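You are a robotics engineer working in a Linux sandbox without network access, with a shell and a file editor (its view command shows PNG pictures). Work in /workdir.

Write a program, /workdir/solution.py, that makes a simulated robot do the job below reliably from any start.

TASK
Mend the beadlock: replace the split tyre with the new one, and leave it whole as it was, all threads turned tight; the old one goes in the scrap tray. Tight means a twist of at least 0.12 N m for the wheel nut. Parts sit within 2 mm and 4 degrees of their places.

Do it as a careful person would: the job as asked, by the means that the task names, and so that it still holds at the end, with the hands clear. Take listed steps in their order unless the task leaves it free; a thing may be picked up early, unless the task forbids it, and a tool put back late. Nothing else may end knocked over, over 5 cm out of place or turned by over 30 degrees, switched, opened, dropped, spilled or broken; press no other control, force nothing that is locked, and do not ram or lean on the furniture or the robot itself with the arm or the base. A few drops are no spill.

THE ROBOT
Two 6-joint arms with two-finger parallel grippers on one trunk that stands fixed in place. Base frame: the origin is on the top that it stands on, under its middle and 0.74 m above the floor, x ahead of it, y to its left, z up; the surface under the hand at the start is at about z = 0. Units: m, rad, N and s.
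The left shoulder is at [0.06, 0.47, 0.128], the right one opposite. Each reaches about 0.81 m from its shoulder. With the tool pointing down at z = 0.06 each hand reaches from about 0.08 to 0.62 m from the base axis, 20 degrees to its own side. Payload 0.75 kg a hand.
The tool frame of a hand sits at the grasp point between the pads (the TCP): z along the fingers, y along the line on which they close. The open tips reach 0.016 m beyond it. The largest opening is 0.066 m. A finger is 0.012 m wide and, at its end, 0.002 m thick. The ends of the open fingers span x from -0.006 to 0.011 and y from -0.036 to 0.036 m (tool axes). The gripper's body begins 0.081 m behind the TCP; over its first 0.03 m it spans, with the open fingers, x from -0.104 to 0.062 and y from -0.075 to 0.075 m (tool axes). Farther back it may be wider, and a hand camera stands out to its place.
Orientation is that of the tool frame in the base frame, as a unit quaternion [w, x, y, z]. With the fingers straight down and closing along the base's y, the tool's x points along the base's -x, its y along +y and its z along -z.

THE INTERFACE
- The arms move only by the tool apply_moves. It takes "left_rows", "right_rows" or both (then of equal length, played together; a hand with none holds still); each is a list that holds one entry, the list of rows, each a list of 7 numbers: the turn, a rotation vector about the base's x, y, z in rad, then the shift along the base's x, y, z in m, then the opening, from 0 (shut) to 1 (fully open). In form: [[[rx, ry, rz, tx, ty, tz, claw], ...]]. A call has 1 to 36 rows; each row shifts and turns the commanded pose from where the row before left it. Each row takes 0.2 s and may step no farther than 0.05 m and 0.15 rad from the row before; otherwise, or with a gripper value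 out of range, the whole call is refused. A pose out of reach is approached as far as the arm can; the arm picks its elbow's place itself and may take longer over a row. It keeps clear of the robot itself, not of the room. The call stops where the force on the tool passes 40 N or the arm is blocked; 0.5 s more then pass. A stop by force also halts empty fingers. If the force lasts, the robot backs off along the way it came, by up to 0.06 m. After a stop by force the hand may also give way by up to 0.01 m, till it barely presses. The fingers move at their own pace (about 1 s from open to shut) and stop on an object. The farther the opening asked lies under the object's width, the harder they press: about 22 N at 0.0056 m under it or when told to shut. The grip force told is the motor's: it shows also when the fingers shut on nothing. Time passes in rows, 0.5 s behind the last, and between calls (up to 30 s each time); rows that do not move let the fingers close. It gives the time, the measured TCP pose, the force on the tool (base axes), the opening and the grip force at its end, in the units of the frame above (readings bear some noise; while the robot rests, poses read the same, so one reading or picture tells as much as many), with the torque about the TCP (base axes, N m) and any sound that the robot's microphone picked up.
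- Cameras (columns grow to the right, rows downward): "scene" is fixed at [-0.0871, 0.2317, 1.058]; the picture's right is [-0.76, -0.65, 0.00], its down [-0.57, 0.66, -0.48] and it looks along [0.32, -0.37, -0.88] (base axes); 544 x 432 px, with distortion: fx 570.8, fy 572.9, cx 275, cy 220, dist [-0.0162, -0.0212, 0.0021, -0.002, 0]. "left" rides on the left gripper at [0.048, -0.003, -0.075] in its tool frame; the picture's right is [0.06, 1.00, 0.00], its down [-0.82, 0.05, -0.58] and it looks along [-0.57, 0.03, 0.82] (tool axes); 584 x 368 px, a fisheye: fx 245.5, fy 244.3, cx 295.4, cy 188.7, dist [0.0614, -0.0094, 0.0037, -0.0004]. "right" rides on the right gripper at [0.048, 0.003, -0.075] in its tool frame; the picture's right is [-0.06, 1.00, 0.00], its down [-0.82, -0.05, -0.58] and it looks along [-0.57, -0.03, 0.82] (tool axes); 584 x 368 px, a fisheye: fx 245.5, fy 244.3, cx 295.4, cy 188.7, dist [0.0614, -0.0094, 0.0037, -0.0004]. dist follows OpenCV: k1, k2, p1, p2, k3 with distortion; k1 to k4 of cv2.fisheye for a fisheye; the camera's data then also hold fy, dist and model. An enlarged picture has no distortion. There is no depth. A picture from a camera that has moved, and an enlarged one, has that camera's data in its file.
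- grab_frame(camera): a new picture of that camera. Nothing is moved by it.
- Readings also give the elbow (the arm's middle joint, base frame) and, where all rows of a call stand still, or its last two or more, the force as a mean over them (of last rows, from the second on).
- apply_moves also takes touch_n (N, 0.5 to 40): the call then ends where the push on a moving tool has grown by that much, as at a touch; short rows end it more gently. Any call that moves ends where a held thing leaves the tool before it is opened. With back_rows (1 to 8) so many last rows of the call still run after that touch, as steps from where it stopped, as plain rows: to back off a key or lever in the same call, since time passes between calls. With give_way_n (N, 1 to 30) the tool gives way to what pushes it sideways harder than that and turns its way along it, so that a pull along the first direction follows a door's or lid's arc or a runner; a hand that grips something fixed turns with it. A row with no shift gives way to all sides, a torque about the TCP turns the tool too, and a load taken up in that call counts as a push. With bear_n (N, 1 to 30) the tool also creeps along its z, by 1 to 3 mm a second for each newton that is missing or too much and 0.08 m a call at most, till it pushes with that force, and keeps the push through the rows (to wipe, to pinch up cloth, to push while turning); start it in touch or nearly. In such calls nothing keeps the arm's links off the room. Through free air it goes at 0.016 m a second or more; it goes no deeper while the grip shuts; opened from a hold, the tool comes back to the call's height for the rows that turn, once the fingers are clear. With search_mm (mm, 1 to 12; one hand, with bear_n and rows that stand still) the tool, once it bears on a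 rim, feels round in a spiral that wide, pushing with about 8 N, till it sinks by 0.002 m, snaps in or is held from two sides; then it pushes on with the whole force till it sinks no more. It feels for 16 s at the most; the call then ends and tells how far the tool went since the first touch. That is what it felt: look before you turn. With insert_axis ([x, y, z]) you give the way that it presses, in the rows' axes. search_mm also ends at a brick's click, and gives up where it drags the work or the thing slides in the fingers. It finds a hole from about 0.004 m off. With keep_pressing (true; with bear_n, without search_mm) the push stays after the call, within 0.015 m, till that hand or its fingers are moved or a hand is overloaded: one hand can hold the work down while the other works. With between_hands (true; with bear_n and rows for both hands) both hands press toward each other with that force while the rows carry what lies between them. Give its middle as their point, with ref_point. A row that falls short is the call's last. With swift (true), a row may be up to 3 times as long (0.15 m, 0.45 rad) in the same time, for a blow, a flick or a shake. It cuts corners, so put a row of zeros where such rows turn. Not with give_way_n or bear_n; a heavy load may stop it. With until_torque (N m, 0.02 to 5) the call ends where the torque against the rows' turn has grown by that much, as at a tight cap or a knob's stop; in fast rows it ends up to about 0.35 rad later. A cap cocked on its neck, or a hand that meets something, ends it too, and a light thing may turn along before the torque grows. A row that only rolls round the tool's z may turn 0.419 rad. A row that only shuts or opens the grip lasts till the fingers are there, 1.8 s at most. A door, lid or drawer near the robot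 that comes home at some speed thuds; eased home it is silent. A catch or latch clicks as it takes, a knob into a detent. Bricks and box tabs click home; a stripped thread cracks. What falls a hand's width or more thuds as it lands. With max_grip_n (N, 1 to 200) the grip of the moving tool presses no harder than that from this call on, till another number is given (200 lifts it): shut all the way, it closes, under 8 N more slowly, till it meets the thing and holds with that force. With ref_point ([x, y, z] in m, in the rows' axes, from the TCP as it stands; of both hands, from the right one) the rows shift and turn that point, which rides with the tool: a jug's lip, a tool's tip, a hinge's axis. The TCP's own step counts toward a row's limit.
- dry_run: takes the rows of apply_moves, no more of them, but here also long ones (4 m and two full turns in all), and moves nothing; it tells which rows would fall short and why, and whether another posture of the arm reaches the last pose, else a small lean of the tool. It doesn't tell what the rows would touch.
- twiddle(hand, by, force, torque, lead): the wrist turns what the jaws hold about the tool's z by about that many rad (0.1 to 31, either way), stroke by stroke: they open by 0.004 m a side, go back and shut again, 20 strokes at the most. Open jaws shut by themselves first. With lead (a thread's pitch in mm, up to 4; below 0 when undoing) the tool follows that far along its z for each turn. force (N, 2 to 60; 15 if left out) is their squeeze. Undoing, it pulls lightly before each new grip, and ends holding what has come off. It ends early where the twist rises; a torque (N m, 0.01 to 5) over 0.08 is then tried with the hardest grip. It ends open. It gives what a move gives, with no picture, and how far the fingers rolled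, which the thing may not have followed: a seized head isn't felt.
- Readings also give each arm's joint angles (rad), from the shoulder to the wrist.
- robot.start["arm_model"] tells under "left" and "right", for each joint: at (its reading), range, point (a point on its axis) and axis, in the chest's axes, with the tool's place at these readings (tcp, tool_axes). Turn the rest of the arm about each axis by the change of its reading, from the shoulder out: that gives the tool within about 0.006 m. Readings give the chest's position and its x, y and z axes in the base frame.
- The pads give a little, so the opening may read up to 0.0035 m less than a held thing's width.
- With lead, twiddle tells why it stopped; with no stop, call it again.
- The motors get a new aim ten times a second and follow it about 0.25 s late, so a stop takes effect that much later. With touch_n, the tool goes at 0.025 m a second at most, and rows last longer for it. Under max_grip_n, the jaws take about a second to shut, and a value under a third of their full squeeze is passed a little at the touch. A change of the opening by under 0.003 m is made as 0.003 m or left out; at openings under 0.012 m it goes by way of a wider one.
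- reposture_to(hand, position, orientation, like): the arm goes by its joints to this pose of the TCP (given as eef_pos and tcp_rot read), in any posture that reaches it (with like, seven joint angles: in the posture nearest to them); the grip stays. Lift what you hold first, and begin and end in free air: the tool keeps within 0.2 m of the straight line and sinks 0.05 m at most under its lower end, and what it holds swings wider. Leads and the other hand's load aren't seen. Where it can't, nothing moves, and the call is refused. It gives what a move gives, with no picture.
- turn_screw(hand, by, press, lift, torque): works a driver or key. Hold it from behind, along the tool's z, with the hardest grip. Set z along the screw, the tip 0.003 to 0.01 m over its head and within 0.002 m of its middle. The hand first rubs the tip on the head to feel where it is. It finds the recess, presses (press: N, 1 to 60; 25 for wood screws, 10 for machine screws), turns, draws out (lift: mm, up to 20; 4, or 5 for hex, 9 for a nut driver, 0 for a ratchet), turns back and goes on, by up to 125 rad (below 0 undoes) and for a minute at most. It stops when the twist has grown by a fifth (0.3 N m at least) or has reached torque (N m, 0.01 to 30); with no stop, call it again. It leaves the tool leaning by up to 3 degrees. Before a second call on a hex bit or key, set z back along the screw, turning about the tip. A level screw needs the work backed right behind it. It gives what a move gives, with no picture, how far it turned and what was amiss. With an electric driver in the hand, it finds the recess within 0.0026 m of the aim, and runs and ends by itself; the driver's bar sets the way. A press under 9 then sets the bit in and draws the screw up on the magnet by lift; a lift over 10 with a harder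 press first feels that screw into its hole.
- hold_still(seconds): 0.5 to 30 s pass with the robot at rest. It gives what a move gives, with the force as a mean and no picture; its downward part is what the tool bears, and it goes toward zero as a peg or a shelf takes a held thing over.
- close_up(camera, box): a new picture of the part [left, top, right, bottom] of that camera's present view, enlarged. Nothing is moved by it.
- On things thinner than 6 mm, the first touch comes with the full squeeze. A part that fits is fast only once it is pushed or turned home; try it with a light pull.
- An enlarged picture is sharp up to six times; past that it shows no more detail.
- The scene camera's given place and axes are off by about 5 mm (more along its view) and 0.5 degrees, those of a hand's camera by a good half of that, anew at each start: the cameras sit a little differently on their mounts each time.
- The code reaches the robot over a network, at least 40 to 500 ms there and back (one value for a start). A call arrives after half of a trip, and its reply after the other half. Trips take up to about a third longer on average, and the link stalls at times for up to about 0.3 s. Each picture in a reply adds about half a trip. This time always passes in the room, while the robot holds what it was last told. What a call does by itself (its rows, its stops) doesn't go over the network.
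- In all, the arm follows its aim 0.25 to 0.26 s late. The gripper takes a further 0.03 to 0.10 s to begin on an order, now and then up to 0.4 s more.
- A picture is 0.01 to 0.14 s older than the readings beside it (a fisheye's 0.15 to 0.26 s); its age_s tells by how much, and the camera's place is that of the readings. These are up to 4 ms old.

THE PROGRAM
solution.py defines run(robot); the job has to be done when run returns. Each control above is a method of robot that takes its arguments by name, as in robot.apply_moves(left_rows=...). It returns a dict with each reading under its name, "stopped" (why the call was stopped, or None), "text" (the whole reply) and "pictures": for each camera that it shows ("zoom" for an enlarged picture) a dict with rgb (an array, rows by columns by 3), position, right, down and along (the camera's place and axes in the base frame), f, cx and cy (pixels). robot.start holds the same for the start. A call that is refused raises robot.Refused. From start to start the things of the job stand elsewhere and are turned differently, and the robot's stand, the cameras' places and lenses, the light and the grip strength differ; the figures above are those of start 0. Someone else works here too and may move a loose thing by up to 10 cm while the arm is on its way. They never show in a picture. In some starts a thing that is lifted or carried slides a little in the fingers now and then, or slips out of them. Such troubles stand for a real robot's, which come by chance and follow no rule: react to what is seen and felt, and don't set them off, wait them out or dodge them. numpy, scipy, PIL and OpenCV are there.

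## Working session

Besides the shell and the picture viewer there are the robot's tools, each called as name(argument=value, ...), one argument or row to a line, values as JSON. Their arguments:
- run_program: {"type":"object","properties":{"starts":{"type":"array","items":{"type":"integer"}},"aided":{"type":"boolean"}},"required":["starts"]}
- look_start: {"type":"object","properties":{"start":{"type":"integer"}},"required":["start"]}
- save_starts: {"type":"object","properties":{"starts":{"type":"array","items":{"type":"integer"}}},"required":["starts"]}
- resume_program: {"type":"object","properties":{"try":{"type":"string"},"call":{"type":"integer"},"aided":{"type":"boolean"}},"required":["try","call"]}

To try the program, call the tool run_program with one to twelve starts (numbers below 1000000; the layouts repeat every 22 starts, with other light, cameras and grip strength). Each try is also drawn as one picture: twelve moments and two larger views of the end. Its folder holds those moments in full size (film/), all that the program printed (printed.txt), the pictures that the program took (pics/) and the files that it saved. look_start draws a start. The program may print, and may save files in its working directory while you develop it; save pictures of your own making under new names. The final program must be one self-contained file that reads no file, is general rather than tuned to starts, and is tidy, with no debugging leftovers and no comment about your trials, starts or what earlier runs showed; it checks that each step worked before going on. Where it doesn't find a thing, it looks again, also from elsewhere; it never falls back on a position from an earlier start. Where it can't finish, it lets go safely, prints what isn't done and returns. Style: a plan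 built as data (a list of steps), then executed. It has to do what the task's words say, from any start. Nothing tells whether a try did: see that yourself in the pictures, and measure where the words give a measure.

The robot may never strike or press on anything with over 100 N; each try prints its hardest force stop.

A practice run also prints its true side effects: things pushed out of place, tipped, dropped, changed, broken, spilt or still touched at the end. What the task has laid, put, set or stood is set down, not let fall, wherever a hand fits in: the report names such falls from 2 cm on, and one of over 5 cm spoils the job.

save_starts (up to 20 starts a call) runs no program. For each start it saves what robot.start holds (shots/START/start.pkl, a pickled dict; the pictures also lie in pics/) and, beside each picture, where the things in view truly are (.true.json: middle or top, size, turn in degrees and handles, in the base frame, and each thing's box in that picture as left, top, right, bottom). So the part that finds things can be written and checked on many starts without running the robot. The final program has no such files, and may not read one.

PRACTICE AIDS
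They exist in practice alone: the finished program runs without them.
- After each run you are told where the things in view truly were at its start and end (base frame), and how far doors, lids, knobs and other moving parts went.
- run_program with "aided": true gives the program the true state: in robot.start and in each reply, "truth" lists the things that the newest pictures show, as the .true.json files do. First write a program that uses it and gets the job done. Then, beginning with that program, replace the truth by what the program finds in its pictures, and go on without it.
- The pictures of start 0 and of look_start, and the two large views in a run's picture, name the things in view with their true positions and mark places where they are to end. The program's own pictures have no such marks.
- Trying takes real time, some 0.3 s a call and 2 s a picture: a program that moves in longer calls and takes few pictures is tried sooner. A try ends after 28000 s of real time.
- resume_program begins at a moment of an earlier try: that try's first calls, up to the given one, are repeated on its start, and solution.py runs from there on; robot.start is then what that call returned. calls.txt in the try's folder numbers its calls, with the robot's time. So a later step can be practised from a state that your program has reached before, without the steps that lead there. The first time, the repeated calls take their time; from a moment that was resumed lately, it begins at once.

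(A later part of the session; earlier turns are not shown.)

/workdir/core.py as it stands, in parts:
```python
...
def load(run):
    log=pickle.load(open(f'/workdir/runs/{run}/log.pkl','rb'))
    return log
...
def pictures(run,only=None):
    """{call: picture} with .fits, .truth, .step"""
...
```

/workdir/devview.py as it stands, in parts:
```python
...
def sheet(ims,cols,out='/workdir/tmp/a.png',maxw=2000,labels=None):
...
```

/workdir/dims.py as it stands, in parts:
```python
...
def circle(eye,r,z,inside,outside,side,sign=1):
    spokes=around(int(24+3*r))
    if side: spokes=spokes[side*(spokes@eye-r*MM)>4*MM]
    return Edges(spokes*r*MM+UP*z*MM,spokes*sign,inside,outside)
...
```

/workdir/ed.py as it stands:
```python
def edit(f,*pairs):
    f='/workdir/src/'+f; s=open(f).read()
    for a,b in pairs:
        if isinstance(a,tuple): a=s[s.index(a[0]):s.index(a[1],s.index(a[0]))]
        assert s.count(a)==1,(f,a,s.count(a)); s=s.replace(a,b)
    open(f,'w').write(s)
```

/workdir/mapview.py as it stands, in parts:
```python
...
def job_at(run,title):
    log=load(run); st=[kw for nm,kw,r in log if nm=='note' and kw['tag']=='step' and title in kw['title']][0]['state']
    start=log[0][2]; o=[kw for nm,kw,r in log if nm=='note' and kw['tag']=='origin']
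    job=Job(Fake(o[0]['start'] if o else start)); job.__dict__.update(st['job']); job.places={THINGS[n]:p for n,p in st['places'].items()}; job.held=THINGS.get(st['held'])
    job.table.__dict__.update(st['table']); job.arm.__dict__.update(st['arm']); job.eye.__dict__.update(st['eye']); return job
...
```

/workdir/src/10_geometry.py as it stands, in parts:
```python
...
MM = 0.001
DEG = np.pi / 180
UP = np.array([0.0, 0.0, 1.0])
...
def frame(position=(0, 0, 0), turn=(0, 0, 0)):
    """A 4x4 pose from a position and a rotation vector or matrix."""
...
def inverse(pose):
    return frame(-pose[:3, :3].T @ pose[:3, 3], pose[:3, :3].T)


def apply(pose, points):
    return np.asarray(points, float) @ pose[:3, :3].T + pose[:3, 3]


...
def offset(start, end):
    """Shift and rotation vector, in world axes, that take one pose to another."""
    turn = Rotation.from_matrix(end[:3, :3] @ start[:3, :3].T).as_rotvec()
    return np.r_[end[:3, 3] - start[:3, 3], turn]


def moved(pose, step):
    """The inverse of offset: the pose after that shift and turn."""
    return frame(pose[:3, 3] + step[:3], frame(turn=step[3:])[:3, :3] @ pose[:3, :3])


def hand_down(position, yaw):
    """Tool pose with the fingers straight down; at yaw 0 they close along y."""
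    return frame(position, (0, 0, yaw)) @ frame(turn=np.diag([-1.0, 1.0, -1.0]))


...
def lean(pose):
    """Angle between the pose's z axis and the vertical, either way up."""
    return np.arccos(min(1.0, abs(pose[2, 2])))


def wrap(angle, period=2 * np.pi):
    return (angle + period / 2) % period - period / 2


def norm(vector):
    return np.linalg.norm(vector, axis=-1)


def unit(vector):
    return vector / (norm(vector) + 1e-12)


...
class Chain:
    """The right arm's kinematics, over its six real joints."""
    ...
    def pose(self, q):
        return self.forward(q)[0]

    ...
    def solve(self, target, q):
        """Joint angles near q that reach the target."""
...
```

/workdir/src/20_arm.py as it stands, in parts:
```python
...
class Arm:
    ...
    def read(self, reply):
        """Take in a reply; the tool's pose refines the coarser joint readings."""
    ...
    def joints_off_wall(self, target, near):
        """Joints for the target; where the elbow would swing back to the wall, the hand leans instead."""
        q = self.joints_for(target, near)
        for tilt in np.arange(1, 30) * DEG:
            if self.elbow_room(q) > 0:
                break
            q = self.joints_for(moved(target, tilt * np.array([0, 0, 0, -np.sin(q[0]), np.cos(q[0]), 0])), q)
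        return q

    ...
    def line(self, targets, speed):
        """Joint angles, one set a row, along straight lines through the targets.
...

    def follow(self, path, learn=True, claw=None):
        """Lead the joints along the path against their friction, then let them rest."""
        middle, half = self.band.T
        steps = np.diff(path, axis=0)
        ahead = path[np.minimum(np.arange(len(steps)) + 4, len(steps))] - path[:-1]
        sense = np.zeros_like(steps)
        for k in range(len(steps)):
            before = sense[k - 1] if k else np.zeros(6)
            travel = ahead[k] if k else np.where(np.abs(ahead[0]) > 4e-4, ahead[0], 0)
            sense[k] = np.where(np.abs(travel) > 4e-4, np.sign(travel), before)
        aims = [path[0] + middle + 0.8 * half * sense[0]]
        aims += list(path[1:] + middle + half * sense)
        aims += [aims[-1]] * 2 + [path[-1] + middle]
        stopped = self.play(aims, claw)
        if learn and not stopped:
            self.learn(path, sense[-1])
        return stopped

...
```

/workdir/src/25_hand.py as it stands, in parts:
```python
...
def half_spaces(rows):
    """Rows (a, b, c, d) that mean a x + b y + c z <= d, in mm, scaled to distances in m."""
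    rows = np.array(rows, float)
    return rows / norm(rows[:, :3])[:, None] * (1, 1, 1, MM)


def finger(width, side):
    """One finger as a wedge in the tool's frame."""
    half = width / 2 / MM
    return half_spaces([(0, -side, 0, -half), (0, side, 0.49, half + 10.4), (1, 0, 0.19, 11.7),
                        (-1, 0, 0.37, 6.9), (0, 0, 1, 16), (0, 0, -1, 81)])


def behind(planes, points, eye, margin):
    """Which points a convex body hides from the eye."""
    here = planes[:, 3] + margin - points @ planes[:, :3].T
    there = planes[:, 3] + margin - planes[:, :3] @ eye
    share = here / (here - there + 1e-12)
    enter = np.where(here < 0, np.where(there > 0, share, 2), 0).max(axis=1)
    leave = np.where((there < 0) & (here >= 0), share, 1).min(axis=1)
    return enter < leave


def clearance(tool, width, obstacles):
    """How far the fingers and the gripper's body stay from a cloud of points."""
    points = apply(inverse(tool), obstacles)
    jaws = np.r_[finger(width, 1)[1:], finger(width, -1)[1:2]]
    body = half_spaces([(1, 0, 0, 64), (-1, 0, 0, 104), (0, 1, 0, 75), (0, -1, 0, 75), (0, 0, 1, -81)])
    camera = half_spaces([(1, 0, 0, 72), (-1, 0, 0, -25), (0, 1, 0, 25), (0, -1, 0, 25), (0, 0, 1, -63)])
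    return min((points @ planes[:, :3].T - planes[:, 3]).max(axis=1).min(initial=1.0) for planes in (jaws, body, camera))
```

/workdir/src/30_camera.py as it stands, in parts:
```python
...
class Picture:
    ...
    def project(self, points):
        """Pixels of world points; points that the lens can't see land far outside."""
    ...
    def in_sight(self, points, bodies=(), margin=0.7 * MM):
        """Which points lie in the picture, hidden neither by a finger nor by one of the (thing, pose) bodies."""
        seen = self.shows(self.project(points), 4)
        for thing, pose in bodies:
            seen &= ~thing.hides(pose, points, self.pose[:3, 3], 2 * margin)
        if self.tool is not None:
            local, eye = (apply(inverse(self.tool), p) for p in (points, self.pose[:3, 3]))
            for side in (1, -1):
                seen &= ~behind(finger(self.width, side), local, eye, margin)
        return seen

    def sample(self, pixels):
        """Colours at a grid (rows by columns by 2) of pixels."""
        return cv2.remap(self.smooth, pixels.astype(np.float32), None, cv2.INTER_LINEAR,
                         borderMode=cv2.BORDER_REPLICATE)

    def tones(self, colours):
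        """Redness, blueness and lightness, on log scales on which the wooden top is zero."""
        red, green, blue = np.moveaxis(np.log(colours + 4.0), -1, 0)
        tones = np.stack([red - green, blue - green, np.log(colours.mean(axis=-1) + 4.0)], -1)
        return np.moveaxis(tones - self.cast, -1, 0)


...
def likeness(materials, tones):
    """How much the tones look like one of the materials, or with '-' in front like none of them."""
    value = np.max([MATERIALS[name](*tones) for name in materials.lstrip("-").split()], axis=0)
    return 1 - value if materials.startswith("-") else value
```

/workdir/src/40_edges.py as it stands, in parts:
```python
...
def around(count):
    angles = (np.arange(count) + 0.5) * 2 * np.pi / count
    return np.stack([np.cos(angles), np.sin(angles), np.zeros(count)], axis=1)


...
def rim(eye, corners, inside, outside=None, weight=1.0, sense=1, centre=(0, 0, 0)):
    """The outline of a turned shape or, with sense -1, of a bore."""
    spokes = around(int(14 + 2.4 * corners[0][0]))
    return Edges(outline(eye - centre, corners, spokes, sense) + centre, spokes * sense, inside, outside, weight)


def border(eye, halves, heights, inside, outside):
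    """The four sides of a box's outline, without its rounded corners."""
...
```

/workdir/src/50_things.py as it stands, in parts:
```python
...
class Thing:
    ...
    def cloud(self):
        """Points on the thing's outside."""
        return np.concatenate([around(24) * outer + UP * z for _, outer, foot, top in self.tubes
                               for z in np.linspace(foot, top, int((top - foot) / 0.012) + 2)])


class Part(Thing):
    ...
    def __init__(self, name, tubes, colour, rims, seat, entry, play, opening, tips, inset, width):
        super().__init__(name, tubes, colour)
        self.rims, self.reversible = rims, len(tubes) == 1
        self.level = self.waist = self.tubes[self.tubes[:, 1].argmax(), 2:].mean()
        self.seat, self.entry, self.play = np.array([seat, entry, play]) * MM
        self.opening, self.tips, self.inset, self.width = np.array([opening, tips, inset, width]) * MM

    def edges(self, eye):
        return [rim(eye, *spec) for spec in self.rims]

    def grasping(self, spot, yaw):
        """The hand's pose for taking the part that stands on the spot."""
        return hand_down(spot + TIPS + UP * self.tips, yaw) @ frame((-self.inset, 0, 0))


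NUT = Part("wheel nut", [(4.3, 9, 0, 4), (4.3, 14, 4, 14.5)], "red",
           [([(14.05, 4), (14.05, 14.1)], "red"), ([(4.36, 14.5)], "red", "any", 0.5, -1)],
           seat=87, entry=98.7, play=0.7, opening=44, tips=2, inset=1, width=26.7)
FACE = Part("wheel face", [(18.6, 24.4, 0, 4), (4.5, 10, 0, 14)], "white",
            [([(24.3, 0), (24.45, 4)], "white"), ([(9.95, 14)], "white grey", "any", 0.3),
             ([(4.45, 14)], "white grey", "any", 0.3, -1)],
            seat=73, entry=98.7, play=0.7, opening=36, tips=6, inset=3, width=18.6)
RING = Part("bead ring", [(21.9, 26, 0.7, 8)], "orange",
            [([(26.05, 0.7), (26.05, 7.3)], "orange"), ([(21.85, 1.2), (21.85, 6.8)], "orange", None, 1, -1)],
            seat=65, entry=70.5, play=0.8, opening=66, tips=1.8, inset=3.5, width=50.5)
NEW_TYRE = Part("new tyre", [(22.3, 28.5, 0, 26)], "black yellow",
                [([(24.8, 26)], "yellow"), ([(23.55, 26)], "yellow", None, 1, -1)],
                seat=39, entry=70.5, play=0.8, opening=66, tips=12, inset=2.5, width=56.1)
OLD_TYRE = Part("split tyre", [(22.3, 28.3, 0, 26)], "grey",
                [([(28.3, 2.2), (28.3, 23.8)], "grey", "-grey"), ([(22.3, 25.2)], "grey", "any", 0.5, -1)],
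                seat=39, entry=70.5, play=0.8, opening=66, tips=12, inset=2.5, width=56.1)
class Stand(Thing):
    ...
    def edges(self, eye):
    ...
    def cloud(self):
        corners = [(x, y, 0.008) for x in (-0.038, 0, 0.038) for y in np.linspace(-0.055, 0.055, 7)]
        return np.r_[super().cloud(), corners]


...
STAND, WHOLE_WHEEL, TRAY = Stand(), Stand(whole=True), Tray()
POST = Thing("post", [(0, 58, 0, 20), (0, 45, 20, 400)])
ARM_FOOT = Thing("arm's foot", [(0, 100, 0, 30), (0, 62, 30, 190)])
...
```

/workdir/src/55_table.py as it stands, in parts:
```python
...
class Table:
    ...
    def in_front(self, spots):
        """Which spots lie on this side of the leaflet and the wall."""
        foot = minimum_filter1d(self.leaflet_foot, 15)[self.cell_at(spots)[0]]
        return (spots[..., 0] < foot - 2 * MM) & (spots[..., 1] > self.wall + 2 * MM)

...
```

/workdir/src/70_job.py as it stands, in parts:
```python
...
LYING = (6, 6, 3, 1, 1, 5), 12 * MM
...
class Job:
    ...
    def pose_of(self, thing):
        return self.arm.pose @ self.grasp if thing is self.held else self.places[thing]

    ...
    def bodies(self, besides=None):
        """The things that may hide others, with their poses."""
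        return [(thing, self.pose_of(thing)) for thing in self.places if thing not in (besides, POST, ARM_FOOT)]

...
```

View /workdir/runs/027_start3/film.png

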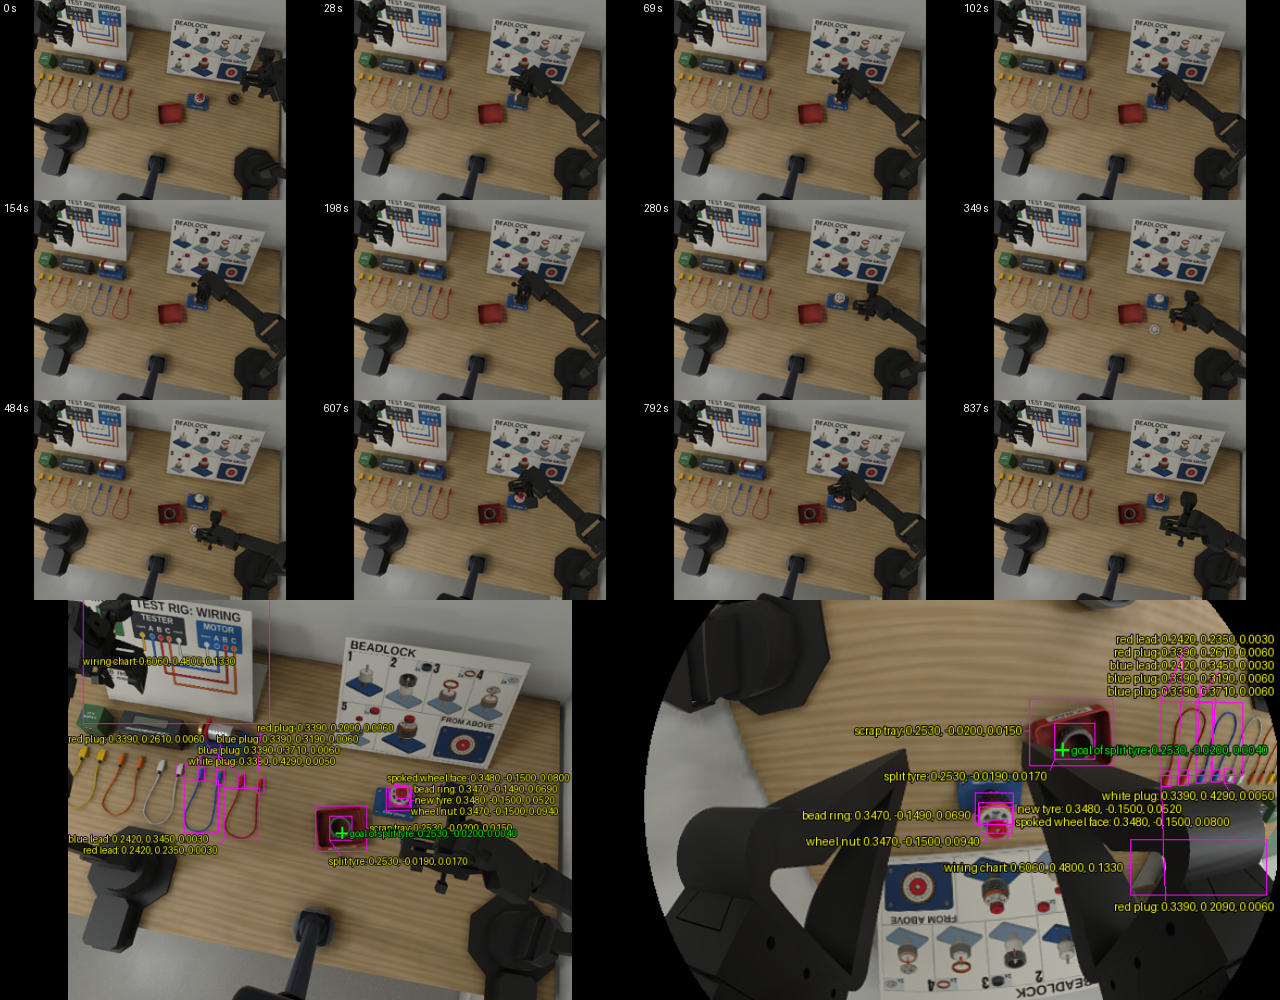

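```bash
cd /workdir && grep -n -A22 "== put on the bead" runs/027_start3/out.txt | cut -c1-200
```

```text
70:== put on the bead ring call 220 t 440
71-  223 bead ring n135 0.95 at [240.7 -268.8 0.2] d[0. 0.2 -0.] tilt 0.3 hand [1.2 -2.2 77.2] w65.8 | true [242. -264. 0.] y-90.0 t0
72-  228 bead ring n 0 0.00 at [240.7 -268.8 0.2] d[0. 0. 0.] tilt 0.3 hand [4. 0.5 18.3] w65.8 | true [157. -225. 0.] y-90.0 t0
73-put on the bead ring: the bead ring isn't between the fingers
74-  233 bead ring n 0 0.00 at [240.7 -268.8 0.2] d[0. 0. 0.] tilt 0.0 hand [0.6 0.2 75.] w65.8 | true [157. -225. 0.] y-90.0 t0
75-  239 bead ring n139 0.98 at [156.4 -228.5 -0.1] d[-0.6 0.5 -0.1] tilt 0.1 hand [1.5 -1.6 75.8] w65.8 | true [157. -225. 0.] y-90.0 t0
76-  244 bead ring n137 0.96 at [156.5 -228.3 0.3] d[0.1 0.2 0.4] tilt 0.1 hand [4. -2.8 18.4] w65.8 | true [157. -225. 0.] y-90.0 t0
77-  247 bead ring n135 0.95 at [156.3 -228.7 0.4] d[-0.2 -0.4 0.1] tilt 0.2 hand [3.3 -0.4 17.6] w65.8 | true [157. -225. 0.] y-90.0 t0
78-  250 bead ring n127 0.99 at [156. -229.5 57.3] d[0.5 -0.1 -0.2] tilt 0.3 hand [3.2 -0.1 17.6] w50.4 | true [157. -226. 57.] y-90.0 t0
79-  252 bead ring n119 0.93 at [346.8 -159.7 112.5] d[-0.1 -0. -0.1] tilt 0.3 hand [3.3 -0.1 17.7] w50.4 | fix 0.94 rel [-0.1 -3.8 112.5] | true [347. -153. 112.] y-89.0 t0
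80-  257 bead ring n 86 0.70 at [347.5 -153. 71.5] d[-0.1 -0. 0.1] tilt 0.6 hand [3.3 -0.1 17.6] w50.4 | fix 0.93 rel [0.6 2.9 71.5] | true [348. -147. 71.] y-89.0 t1
81-  261 bead ring n 83 0.68 at [346.8 -155.2 72.3] d[-0. -0. 0.1] tilt 0.2 hand [3.3 -0.1 17.5] w50.4 | fix 0.94 rel [-0.1 0.7 72.3] | true [347. -149. 72.] y-89.0 t0
82-  263 bead ring n 77 0.92 at [347.9 -155.3 68.] d[0. 0. -0.1] tilt 0.2 hand [3.3 -0.1 17.6] w50.4 | fix 0.94 rel [0.9 0.5 68.] | true [348. -149. 68.] y-89.0 t0
83-  265 bead ring n 49 0.83 at [346.3 -155.6 65.] d[-0.1 0. -0.2] tilt 2.3 hand [3.4 -0.1 17.8] w50.4 | fix 0.92 rel [-0.6 0.3 65.] | true [347. -150. 65.] y-89.0 t0
84-  270 bead ring n 99 1.00 at [346.9 -155.4 65.5] d[-0.1 0.5 0.5] tilt 0.4 hand [-0.5 -0.7 80.9] w66.1 | fix 0.89 rel [-0.1 0.5 65.5] | true [347. -149. 65.] y-89.0 t0
85-== put on the face call 270 t 519
86-  273 wheel face n127 0.96 at [200.3 -158.1 0.3] d[-0.3 -0.2 0.2] tilt 0.0 hand [0.6 -2.3 75.7] w36.1 | true [201. -153. 0.] y-88.0 t0
87-  278 wheel face n 97 0.90 at [200.4 -157.9 0.4] d[0.1 0.2 0.1] tilt 0.1 hand [1.8 1. 21.] w36.1 | true [201. -153. 0.] y-88.0 t0
88-  280 wheel face n101 0.94 at [200.7 -157.5 0.3] d[0.4 0.4 -0.1] tilt 0.1 hand [3. -0.3 22.9] w36.1 | true [201. -153. 0.] y-88.0 t0
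89-  283 wheel face n 85 0.96 at [199.3 -157.6 52.7] d[-0.4 -0.1 0.] tilt 0.0 hand [3. -0.1 22.9] w18.5 | true [200. -153. 53.] y-88.0 t0
90-  285 wheel face n 81 0.86 at [346. -157.1 111.8] d[-0.1 -0.1 0.1] tilt 0.4 hand [3.1 -0.1 22.8] w18.5 | fix 0.93 rel [-0.9 -1.2 111.8] | true [346. -151. 111.] y-86.0 t0
91-  290 wheel face n 82 0.90 at [346.7 -155.4 101.1] d[-0. 0. -0.] tilt 0.3 hand [3.1 -0.1 22.8] w18.5 | fix 0.90 rel [-0.2 0.4 101.1] | true [347. -149. 101.] y-85.0 t0
92-  292 wheel face n 84 0.95 at [347.1 -155.6 96.3] d[0. -0. 0.] tilt 0.4 hand [3.1 -0.1 22.8] w18.5 | fix 0.91 rel [0.1 0.2 96.3] | true [347. -150. 96.] y-86.0 t0
```

```bash
cd /workdir && cat > q.py <<'EOF'
from devview import *
ps=pictures('026_start11',lambda n,s:s.startswith('look'))
print([(n,p.step,p.rgb.shape) for n,p in ps.items()])
sheet([cv2.resize(p.rgb,(330,330)) for p in ps.values()],6,labels=list(ps))
EOF
python3 q.py; grep -E "^R|==" runs/026_start11/out.txt
```

```text
[(217, 'look wheel nut', (584, 584, 3)), (237, 'look wheel face', (584, 584, 3)), (239, 'look wheel face', (584, 584, 3)), (241, 'look wheel face', (584, 584, 3)), (243, 'look wheel face', (584, 584, 3)), (266, 'look bead ring', (584, 584, 3)), (268, 'look bead ring', (584, 584, 3)), (270, 'look bead ring', (584, 584, 3)), (272, 'look bead ring', (584, 584, 3)), (274, 'look bead ring', (584, 584, 3)), (276, 'look bead ring', (584, 584, 3)), (303, 'look new tyre', (584, 584, 3)), (305, 'look new tyre', (584, 584, 3)), (307, 'look new tyre', (584, 584, 3)), (309, 'look new tyre', (584, 584, 3)), (311, 'look new tyre', (584, 584, 3)), (313, 'look new tyre', (584, 584, 3))]
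== throw call 201 t 403
R wheel nut [95. 29. 14.] 145
== look wheel nut call 215 t 432
== throw call 217 t 437
R wheel face [ 29. 181.   7.] 180
== look wheel face call 235 t 467
== throw call 243 t 485
R bead ring [-5.  5. 67.] 27
== look bead ring call 263 t 520
== throw call 276 t 549
R new tyre [-19.   7.  82.] 24
== look new tyre call 300 t 591
== end call 313 t 620
```

View /workdir/tmp/a.png

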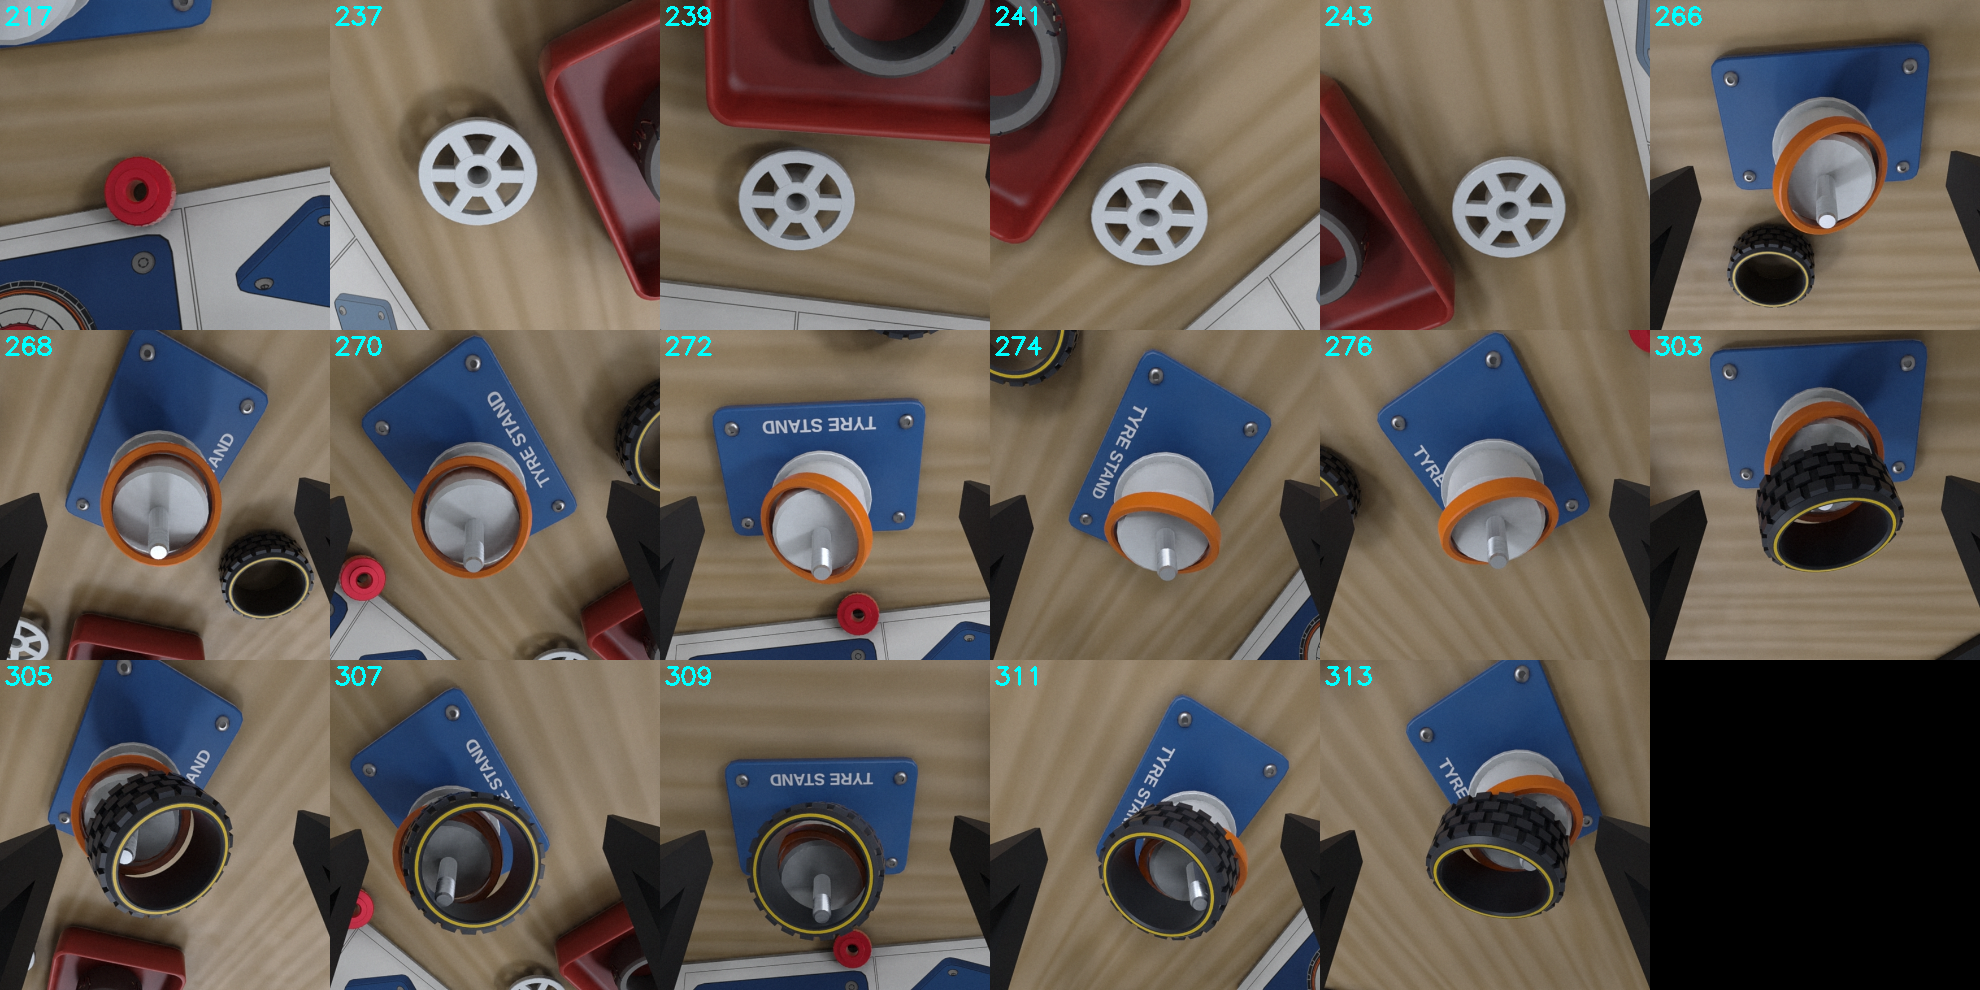

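```bash
cd /workdir && grep -l "left the tool" runs/*/out.txt; cat > q.py <<'EOF'
from core import *
import glob
for f in sorted(glob.glob('runs/02[0-7]*/log.pkl')):
    run=f.split('/')[1]; log=load(run); calls=[(n,kw,r) for n,kw,r in log if n!='note']
    for i,(n,kw,r) in enumerate(calls):
        if r.get('stopped') and 'left' in r['stopped']:
            print(run,i,r['stopped'])
            for n2,kw2,r2 in calls[i-3:i+4]:
                print('   ',n2,len(kw2.get('right_rows',[[]])[0]),r2.get('time'),r2.get('right_eef_pos'),r2.get('right_gripper_width'),r2.get('right_grip_force'),r2.get('sound'))
c=Chain(log[0][2] if not [1 for nm,kw,r in log if nm=='note' and kw['tag']=='origin'] else [kw for nm,kw,r in log if nm=='note' and kw['tag']=='origin'][0]['start'])
print(c.limits); print(c.points); print(c.axes); print(c.home)
# z of fits of lying parts
import re
Z={}
for f in glob.glob('runs/02[37]*/log.pkl'):
    for n,kw,r in load(f.split('/')[1]):
        if n=='note' and kw['tag']=='fit' and kw['doubt']==LYING[0] and kw['share']>=0.45 and kw['count']>=20:
            Z.setdefault(kw['thing'],[]).append((kw['fit'][2,3]/MM,kw['share'],lean(kw['fit'])/DEG))
for k,v in Z.items(): v=np.array(v); print(k,len(v),v.min(0),v.max(0))
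EOF
python3 q.py
```

```text
runs/010_start0/out.txt
runs/011_start0/out.txt
runs/023_start20/out.txt
runs/024_start15/out.txt
runs/025_start11/out.txt
023_start20 132 stopped in row 6 (right hand): the held thing left the tool; the commanded pose is now the measured one
    apply_moves 5 311.4 [0.2017, -0.2531, 0.0958] 0.0364 0.0 None
    close_up 0 None None None None None
    apply_moves 1 313.1 [0.2014, -0.2533, 0.0955] 0.0185 33.7 None
    apply_moves 11 315.5 [0.2001, -0.2539, 0.1261] 0.0 23.7 None
    apply_moves 1 316.8 [0.2001, -0.2538, 0.1262] 0.018 0.0 None
    apply_moves 6 318.8 [0.1992, -0.2541, 0.1424] 0.018 0.1 None
    apply_moves 1 319.9 [0.1991, -0.2541, 0.1425] 0.036 0.1 None
024_start15 95 stopped in row 5 (right hand): the held thing left the tool; the commanded pose is now the measured one
    close_up 0 None None None None None
    apply_moves 5 645.5 [0.3509, -0.2007, 0.123] 0.0263 32.8 None
    close_up 0 None None None None None
    apply_moves 5 647.5 [0.3549, -0.2003, 0.1491] 0.0 19.4 None
025_start11 201 stopped in row 15 (right hand): the held thing left the tool; the commanded pose is now the measured one
    apply_moves 1 760.0 [0.3379, -0.5588, 0.0177] 0.0506 32.0 None
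    apply_moves 12 763.0 [0.3386, -0.5578, 0.0765] 0.0506 32.8 None
    close_up 0 None None None None None
    apply_moves 22 768.0 [0.2321, -0.2602, 0.1453] 0.0 21.5 None
    apply_moves 1 769.2 [0.2321, -0.2602, 0.1453] 0.0179 0.0 None
    apply_moves 5 770.9 [0.2321, -0.2602, 0.1453] 0.0179 0.0 None
    apply_moves 1 772.3 [0.2321, -0.2602, 0.1454] 0.0659 0.0 None
[[-3.0543  3.0543]
 [-1.8151  1.2217]
 [ 0.0349  3.1067]
 [-3.0543  3.0543]
 [-1.8326  2.1991]
 [-3.0543  3.0543]]
[[ 0.06   -0.47    0.08  ]
 [ 0.06   -0.47    0.128 ]
 [ 0.0157 -0.4899  0.43  ]
 [ 0.194  -0.4098  0.4723]
 [ 0.2832 -0.3697  0.4935]
 [ 0.2824 -0.37    0.3888]]
[[ 0.      0.      1.    ]
 [-0.4098  0.9122  0.    ]
 [-0.4098  0.9122  0.    ]
 [ 0.8915  0.4005  0.2116]
 [-0.4099  0.9121  0.0003]
 [-0.007  -0.0028 -1.    ]]
[ 0.4222 -0.3553  1.7129  0.0003  1.7916  0.4204]
wheel nut 31 [-0.1902  0.8729  0.1999] [2.1263 0.9831 0.8443]
wheel face 30 [-1.2325  0.9313  0.0253] [0.8002 0.9934 0.4028]
bead ring 31 [-1.2444  0.9437  0.0551] [0.9712 0.993  0.6908]
scrap tray 15 [-0.7965  0.7264  0.1208] [1.3539 0.9811 0.591 ]
split tyre 15 [1.4164 0.6667 0.6128] [4.2099 0.8581 0.9483]
new tyre 15 [0.0162 1.     0.055 ] [1.1352 1.     0.3015]
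```

```bash
cd /workdir && cp -r src src_027 && cat > q.py <<'EOF'
from ed import edit
edit('25_hand.py',
(('def finger(width, side):','def behind('),'''def box(low, high):
    return half_spaces(np.c_[np.r_[-np.eye(3), np.eye(3)], np.r_[np.negative(low), high]])


def finger(side, width, closing_to=None):
    """One finger as a wedge in the tool's frame, with the room that it sweeps as it closes."""
    inner, outer = np.array([width if closing_to is None else closing_to, width]) / 2 / MM
    return half_spaces([(0, -side, 0, -inner), (0, side, 0.49, outer + 10.4), (1, 0, 0.19, 11.7),
                        (-1, 0, 0.37, 6.9), (0, 0, 1, 16), (0, 0, -1, 81)])


BODY, CAMERA = box((-104, -75, -300), (64, 75, -81)), box((25, -25, -300), (72, 25, -63))
# The corners that come nearest to the table when the hand leans; those of body and camera with a margin.
HAND_CORNERS = MM * np.array([(x, side * y, z) for side in (1, -1)
                              for x, y, z in ((-1.5, 35, 16), (9, 35, 16), (-110, 80, -75), (70, 80, -75), (78, 30, -57))])


'''),
(('def clearance(','    return min((points'),'''def clearance(tool, width, obstacles, closing_to=0.0):
    """How far the fingers and the gripper's body stay from a cloud of points."""
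    points = apply(inverse(tool), obstacles)
    shapes = finger(1, width, closing_to), finger(-1, width, closing_to), BODY, CAMERA
'''),
('for planes in (jaws, body, camera))','for planes in shapes)'))
edit('30_camera.py',('finger(self.width, side)','finger(side, self.width)'))
edit('10_geometry.py',('''def wrap(angle''','''def tilt(pose):
    """Angle between the pose's z axis and straight up."""
    return np.arccos(np.clip(pose[2, 2], -1, 1))


def wrap(angle'''),
('''def hand_down(position, yaw):
    """Tool pose with the fingers straight down; at yaw 0 they close along y."""
    return frame(position, (0, 0, yaw)) @ frame(turn=np.diag([-1.0, 1.0, -1.0]))''','''def hand_down(position, yaw, pitch=0.0):
    """Tool pose with the fingers straight down, or pitched about their closing line, which at yaw 0 is y."""
    return frame(position, (0, 0, yaw)) @ frame(turn=(0, np.pi + pitch, 0))'''))
edit('20_arm.py',('''        for tilt in np.arange(1, 30) * DEG:''','''        for angle in np.arange(1, 30) * DEG:'''),('moved(target, tilt *','moved(target, angle *'),
('''    def follow(self, path''','''    def reaches(self, target):
        """Whether the hand gets to the pose with all joints well inside their ranges and the wrist bent."""
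        path = self.line([target], 0.25)[1:]
        low, high = self.chain.limits.T
        inside = (path > low + 0.05) & (path < high - 0.05) & (path[:, [4]] > 0.25)
        return inside.all() and norm(offset(self.chain.pose(path[-1] + self.zero), target)) < 0.01

    def follow(self, path'''))
edit('50_things.py',
('''        self.level = self.waist = self.tubes[self.tubes[:, 1].argmax(), 2:].mean()
''','''        self.level = self.tubes[self.tubes[:, 1].argmax(), 2:].mean()
        self.waist = frame(UP * self.level)
'''),
('''    def edges(self, eye):
        return [rim(eye, *spec) for spec in self.rims]
''','''    def edges(self, eye):
        return [rim(eye, *spec) for spec in self.rims]

    def lowest(self, pose):
        return apply(pose, self.cloud())[:, 2].min()

    def off_upright(self, pose):
        return lean(pose) if self.reversible else tilt(pose)
'''),
('''    def edges(self, eye):
        return border(eye, (50, 60), [(-3, 1), (0, 29)], "red", "wood")
''','''    def edges(self, eye):
        return border(eye, (50, 60), [(-3, 1), (0, 29)], "red", "wood")

    def covers(self, pose, points, eye, margin):
        into = inverse(pose)
        return behind(box((-50, -60, 0), (50, 60, 30)), apply(into, points), apply(into, eye), margin)
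'''))
EOF
sed -n 1,5p src/25_hand.py >/dev/null; echo
```

```text
(no output)
```

```bash
cd /workdir && python3 - <<'EOF'
s=open('q.py').read()
i=s.index("('''    def edges(self, eye):\n        return border(eye, (50, 60)")
s=s[:i]+'''(\'\'\'    FLOOR = 4 * MM
\'\'\',\'\'\'    FLOOR = 4 * MM
    HULL = half_spaces([(1, 0, -0.107, 46.9), (-1, 0, -0.107, 46.9), (0, 1, -0.107, 56.9), (0, -1, -0.107, 56.9),
                        (0, 0, 1, 29), (0, 0, -1, 1)])
\'\'\'),
(\'\'\'        return border(eye, (50, 60), [(-3, 1), (0, 29)], "red", "wood")
\'\'\',\'\'\'        return border(eye, (50, 60), [(-3, 1), (0, 29)], "red", "wood")

    def hides(self, pose, points, eye, margin):
        return behind(self.HULL, apply(inverse(pose), points), apply(inverse(pose), eye), margin)
\'\'\'),
(\'\'\'(0, 62, 30, 190)])
\'\'\',\'\'\'(0, 62, 30, 190)])
LOOKALIKES = {NUT: [TRAY], FACE: [STAND, OLD_TYRE], RING: [], NEW_TYRE: [OLD_TYRE], OLD_TYRE: [STAND, FACE]}
\'\'\'))
'''
exec(s)
EOF
cat > src/58_fallen.py <<'EOF'


# ---------------------------------------------------------------- a part that lies anyhow

class Silhouette:
    """How much a picture shows of a part's colour, along those rays about a spot that tell of the part."""

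    def __init__(self, picture, part, spot, span, bodies, table):
        self.eye = picture.pose[:3, 3]
        sight = unit(spot - self.eye)
        sideways = unit(np.cross(picture.pose[:3, 1], sight))
        screen = spot + np.mgrid[-1:1:56j, -1:1:56j].reshape(2, -1).T @ [sideways, np.cross(sight, sideways)] * span
        rays = screen - self.eye
        ground = self.eye - rays * self.eye[2] / np.minimum(rays[:, 2:], -1e-6)
        colour = likeness(part.colour, picture.tones(picture.sample(picture.project(screen)[None])[0]))
        lookalikes = [(thing, pose) for thing, pose in bodies if thing in LOOKALIKES[part]]
        telling = np.where(colour > 0.3, picture.in_sight(ground, lookalikes, MM) & table.in_front(ground),
                           picture.in_sight(screen, bodies))
        self.points, self.colour = (screen + 0.6 * rays)[telling], colour[telling]


def meeting_point(silhouettes, near):
    """The point nearest to the lines of sight through the silhouettes' middles."""
    normal, total = 0.01 * np.eye(3), 0.01 * near
    for silhouette in silhouettes:
        if silhouette.colour.sum() > 15:
            sight = unit(silhouette.colour @ (silhouette.points - silhouette.eye))
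            across = np.eye(3) - np.outer(sight, sight)
            normal, total = normal + across, total + across @ silhouette.eye
    return np.linalg.solve(normal, total)


def overlap(part, waist, silhouettes):
    """Common area over joint area of the silhouettes and the part, given the pose of its waist."""
    pose, common, joint = waist @ inverse(part.waist), 0.0, 1.0
    for silhouette in silhouettes:
        covered = part.hides(pose, silhouette.points, silhouette.eye, 0)
        common += silhouette.colour[covered].sum()
        joint += covered.sum() + silhouette.colour[~covered].sum()
    return common / joint


def climb(score, seeds, shift, turn):
    """Improve poses by ever smaller random steps; the best as (score, pose)."""
    random = np.random.default_rng(0)
    ranked = [(score(seed), seed) for seed in seeds]
    for scale in np.geomspace(1, 0.1, 6):
        for index, best in enumerate(ranked):
            for step in random.normal(size=(int(16 / scale ** 0.6), 6)) * np.repeat([shift, turn], 3) * scale:
                pose = moved(best[1], step * (random.random(6) < 0.6))
                best = max(best, (score(pose), pose), key=itemgetter(0))
            ranked[index] = best
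        ranked = sorted(ranked, key=itemgetter(0), reverse=True)[:len(ranked) // 2 + 1]
    return ranked[0]


def any_way_up(spot):
    """Poses on a spot whose axes spread all round."""
    tilts = [(0, 0, 0), (np.pi, 0, 0), *around(6) * 0.8, *around(10) * np.pi / 2, *around(6) * (np.pi - 0.8)]
    return [frame(spot, turn) for turn in tilts]
EOF
cat > q.py <<'EOF'
from devview import *
from mapview import job_at
import time
run='026_start11'; rng=np.random.default_rng(1); ims=[]
for part in (NUT,FACE,RING,NEW_TYRE):
    ps=list(pictures(run,lambda n,s:s=='look '+part.name).values())
    job=job_at(run,'look '+part.name)
    t=[t for t in ps[0].truth if t['name'].endswith(part.name) and 'centre' in t][0]
    st=[t for t in ps[0].truth if t['name'].endswith('split tyre') and 'centre' in t]
    spot=np.array(t['centre'])+rng.normal(size=3)*0.012; t0=time.time()
    bodies=job.bodies(part)
    for span in (60*MM,1.5*part.radius):
        sil=[Silhouette(p,part,spot,span,bodies,job.table) for p in ps]; spot=meeting_point(sil,spot); print(spot)
    sil=[Silhouette(p,part,spot,1.5*part.radius,bodies,job.table) for p in ps]
    sc,w=climb(lambda w:overlap(part,w,sil),any_way_up(spot),4*MM,0.3)
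    pose=w@inverse(part.waist)
    print(part.name,'score %.2f'%sc,'centre',(apply(pose,UP*part.height/2)/MM).round(1),'tilt %.0f'%(tilt(pose)/DEG),'low %.1f'%(part.lowest(pose)/MM),'true',np.array(t['centre'])/MM,t['tilt'],'%.1fs'%(time.time()-t0))
    for p,s in list(zip(ps,sil))[:6]:
        im=p.rgb.copy()
        for q,c in zip(p.project(s.points),s.colour): cv2.circle(im,tuple(q.round().astype(int).tolist()),1,(0,255,0) if c>0.3 else (0,0,255),-1)
        for q in p.project(apply(pose,part.cloud())): cv2.circle(im,tuple(q.round().astype(int).tolist()),3,(255,0,255),-1)
        ims.append(cv2.resize(im,(400,400),interpolation=cv2.INTER_AREA))
sheet(ims,5)
EOF
python3 - <<'EOF'
import sys; sys.path.insert(0,'/workdir')
from ed import edit
edit('70_job.py',('''        """The things that may hide others, with their poses."""
        return [(thing, self.pose_of(thing)) for thing in self.places if thing not in (besides, POST, ARM_FOOT)]''','''        """The things that may hide another, with their poses. The tray hides only what has its colour."""
        left_out = besides, POST, ARM_FOOT, None if besides is NUT else TRAY
        return [(thing, self.pose_of(thing)) for thing in self.places if thing not in left_out]'''))
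EOF
python3 q.py
```

```text
[ 0.4438 -0.2885  0.0161]
[ 0.4437 -0.2888  0.0161]
wheel nut score 0.95 centre [ 449.2 -288.7   17.6] tilt 150 low 4.3 true [ 447. -279.   14.] 145 0.8s
[ 0.3895 -0.1353  0.0105]
[ 0.3894 -0.1353  0.01  ]
wheel face score 0.76 centre [ 389.3 -135.3    7.2] tilt 179 low 0.0 true [ 381. -127.    7.] 180 3.8s
[ 0.3525 -0.3075  0.0575]
[ 0.3522 -0.3069  0.0582]
bead ring score 0.87 centre [ 351.8 -311.2   66.9] tilt 154 low 51.7 true [ 347. -303.   67.] 27 2.8s
[ 0.3401 -0.3099  0.0811]
[ 0.34   -0.3101  0.0803]
new tyre score 0.73 centre [ 338.3 -309.1   81.3] tilt 25 low 57.6 true [ 333. -301.   82.] 24 3.4s
```

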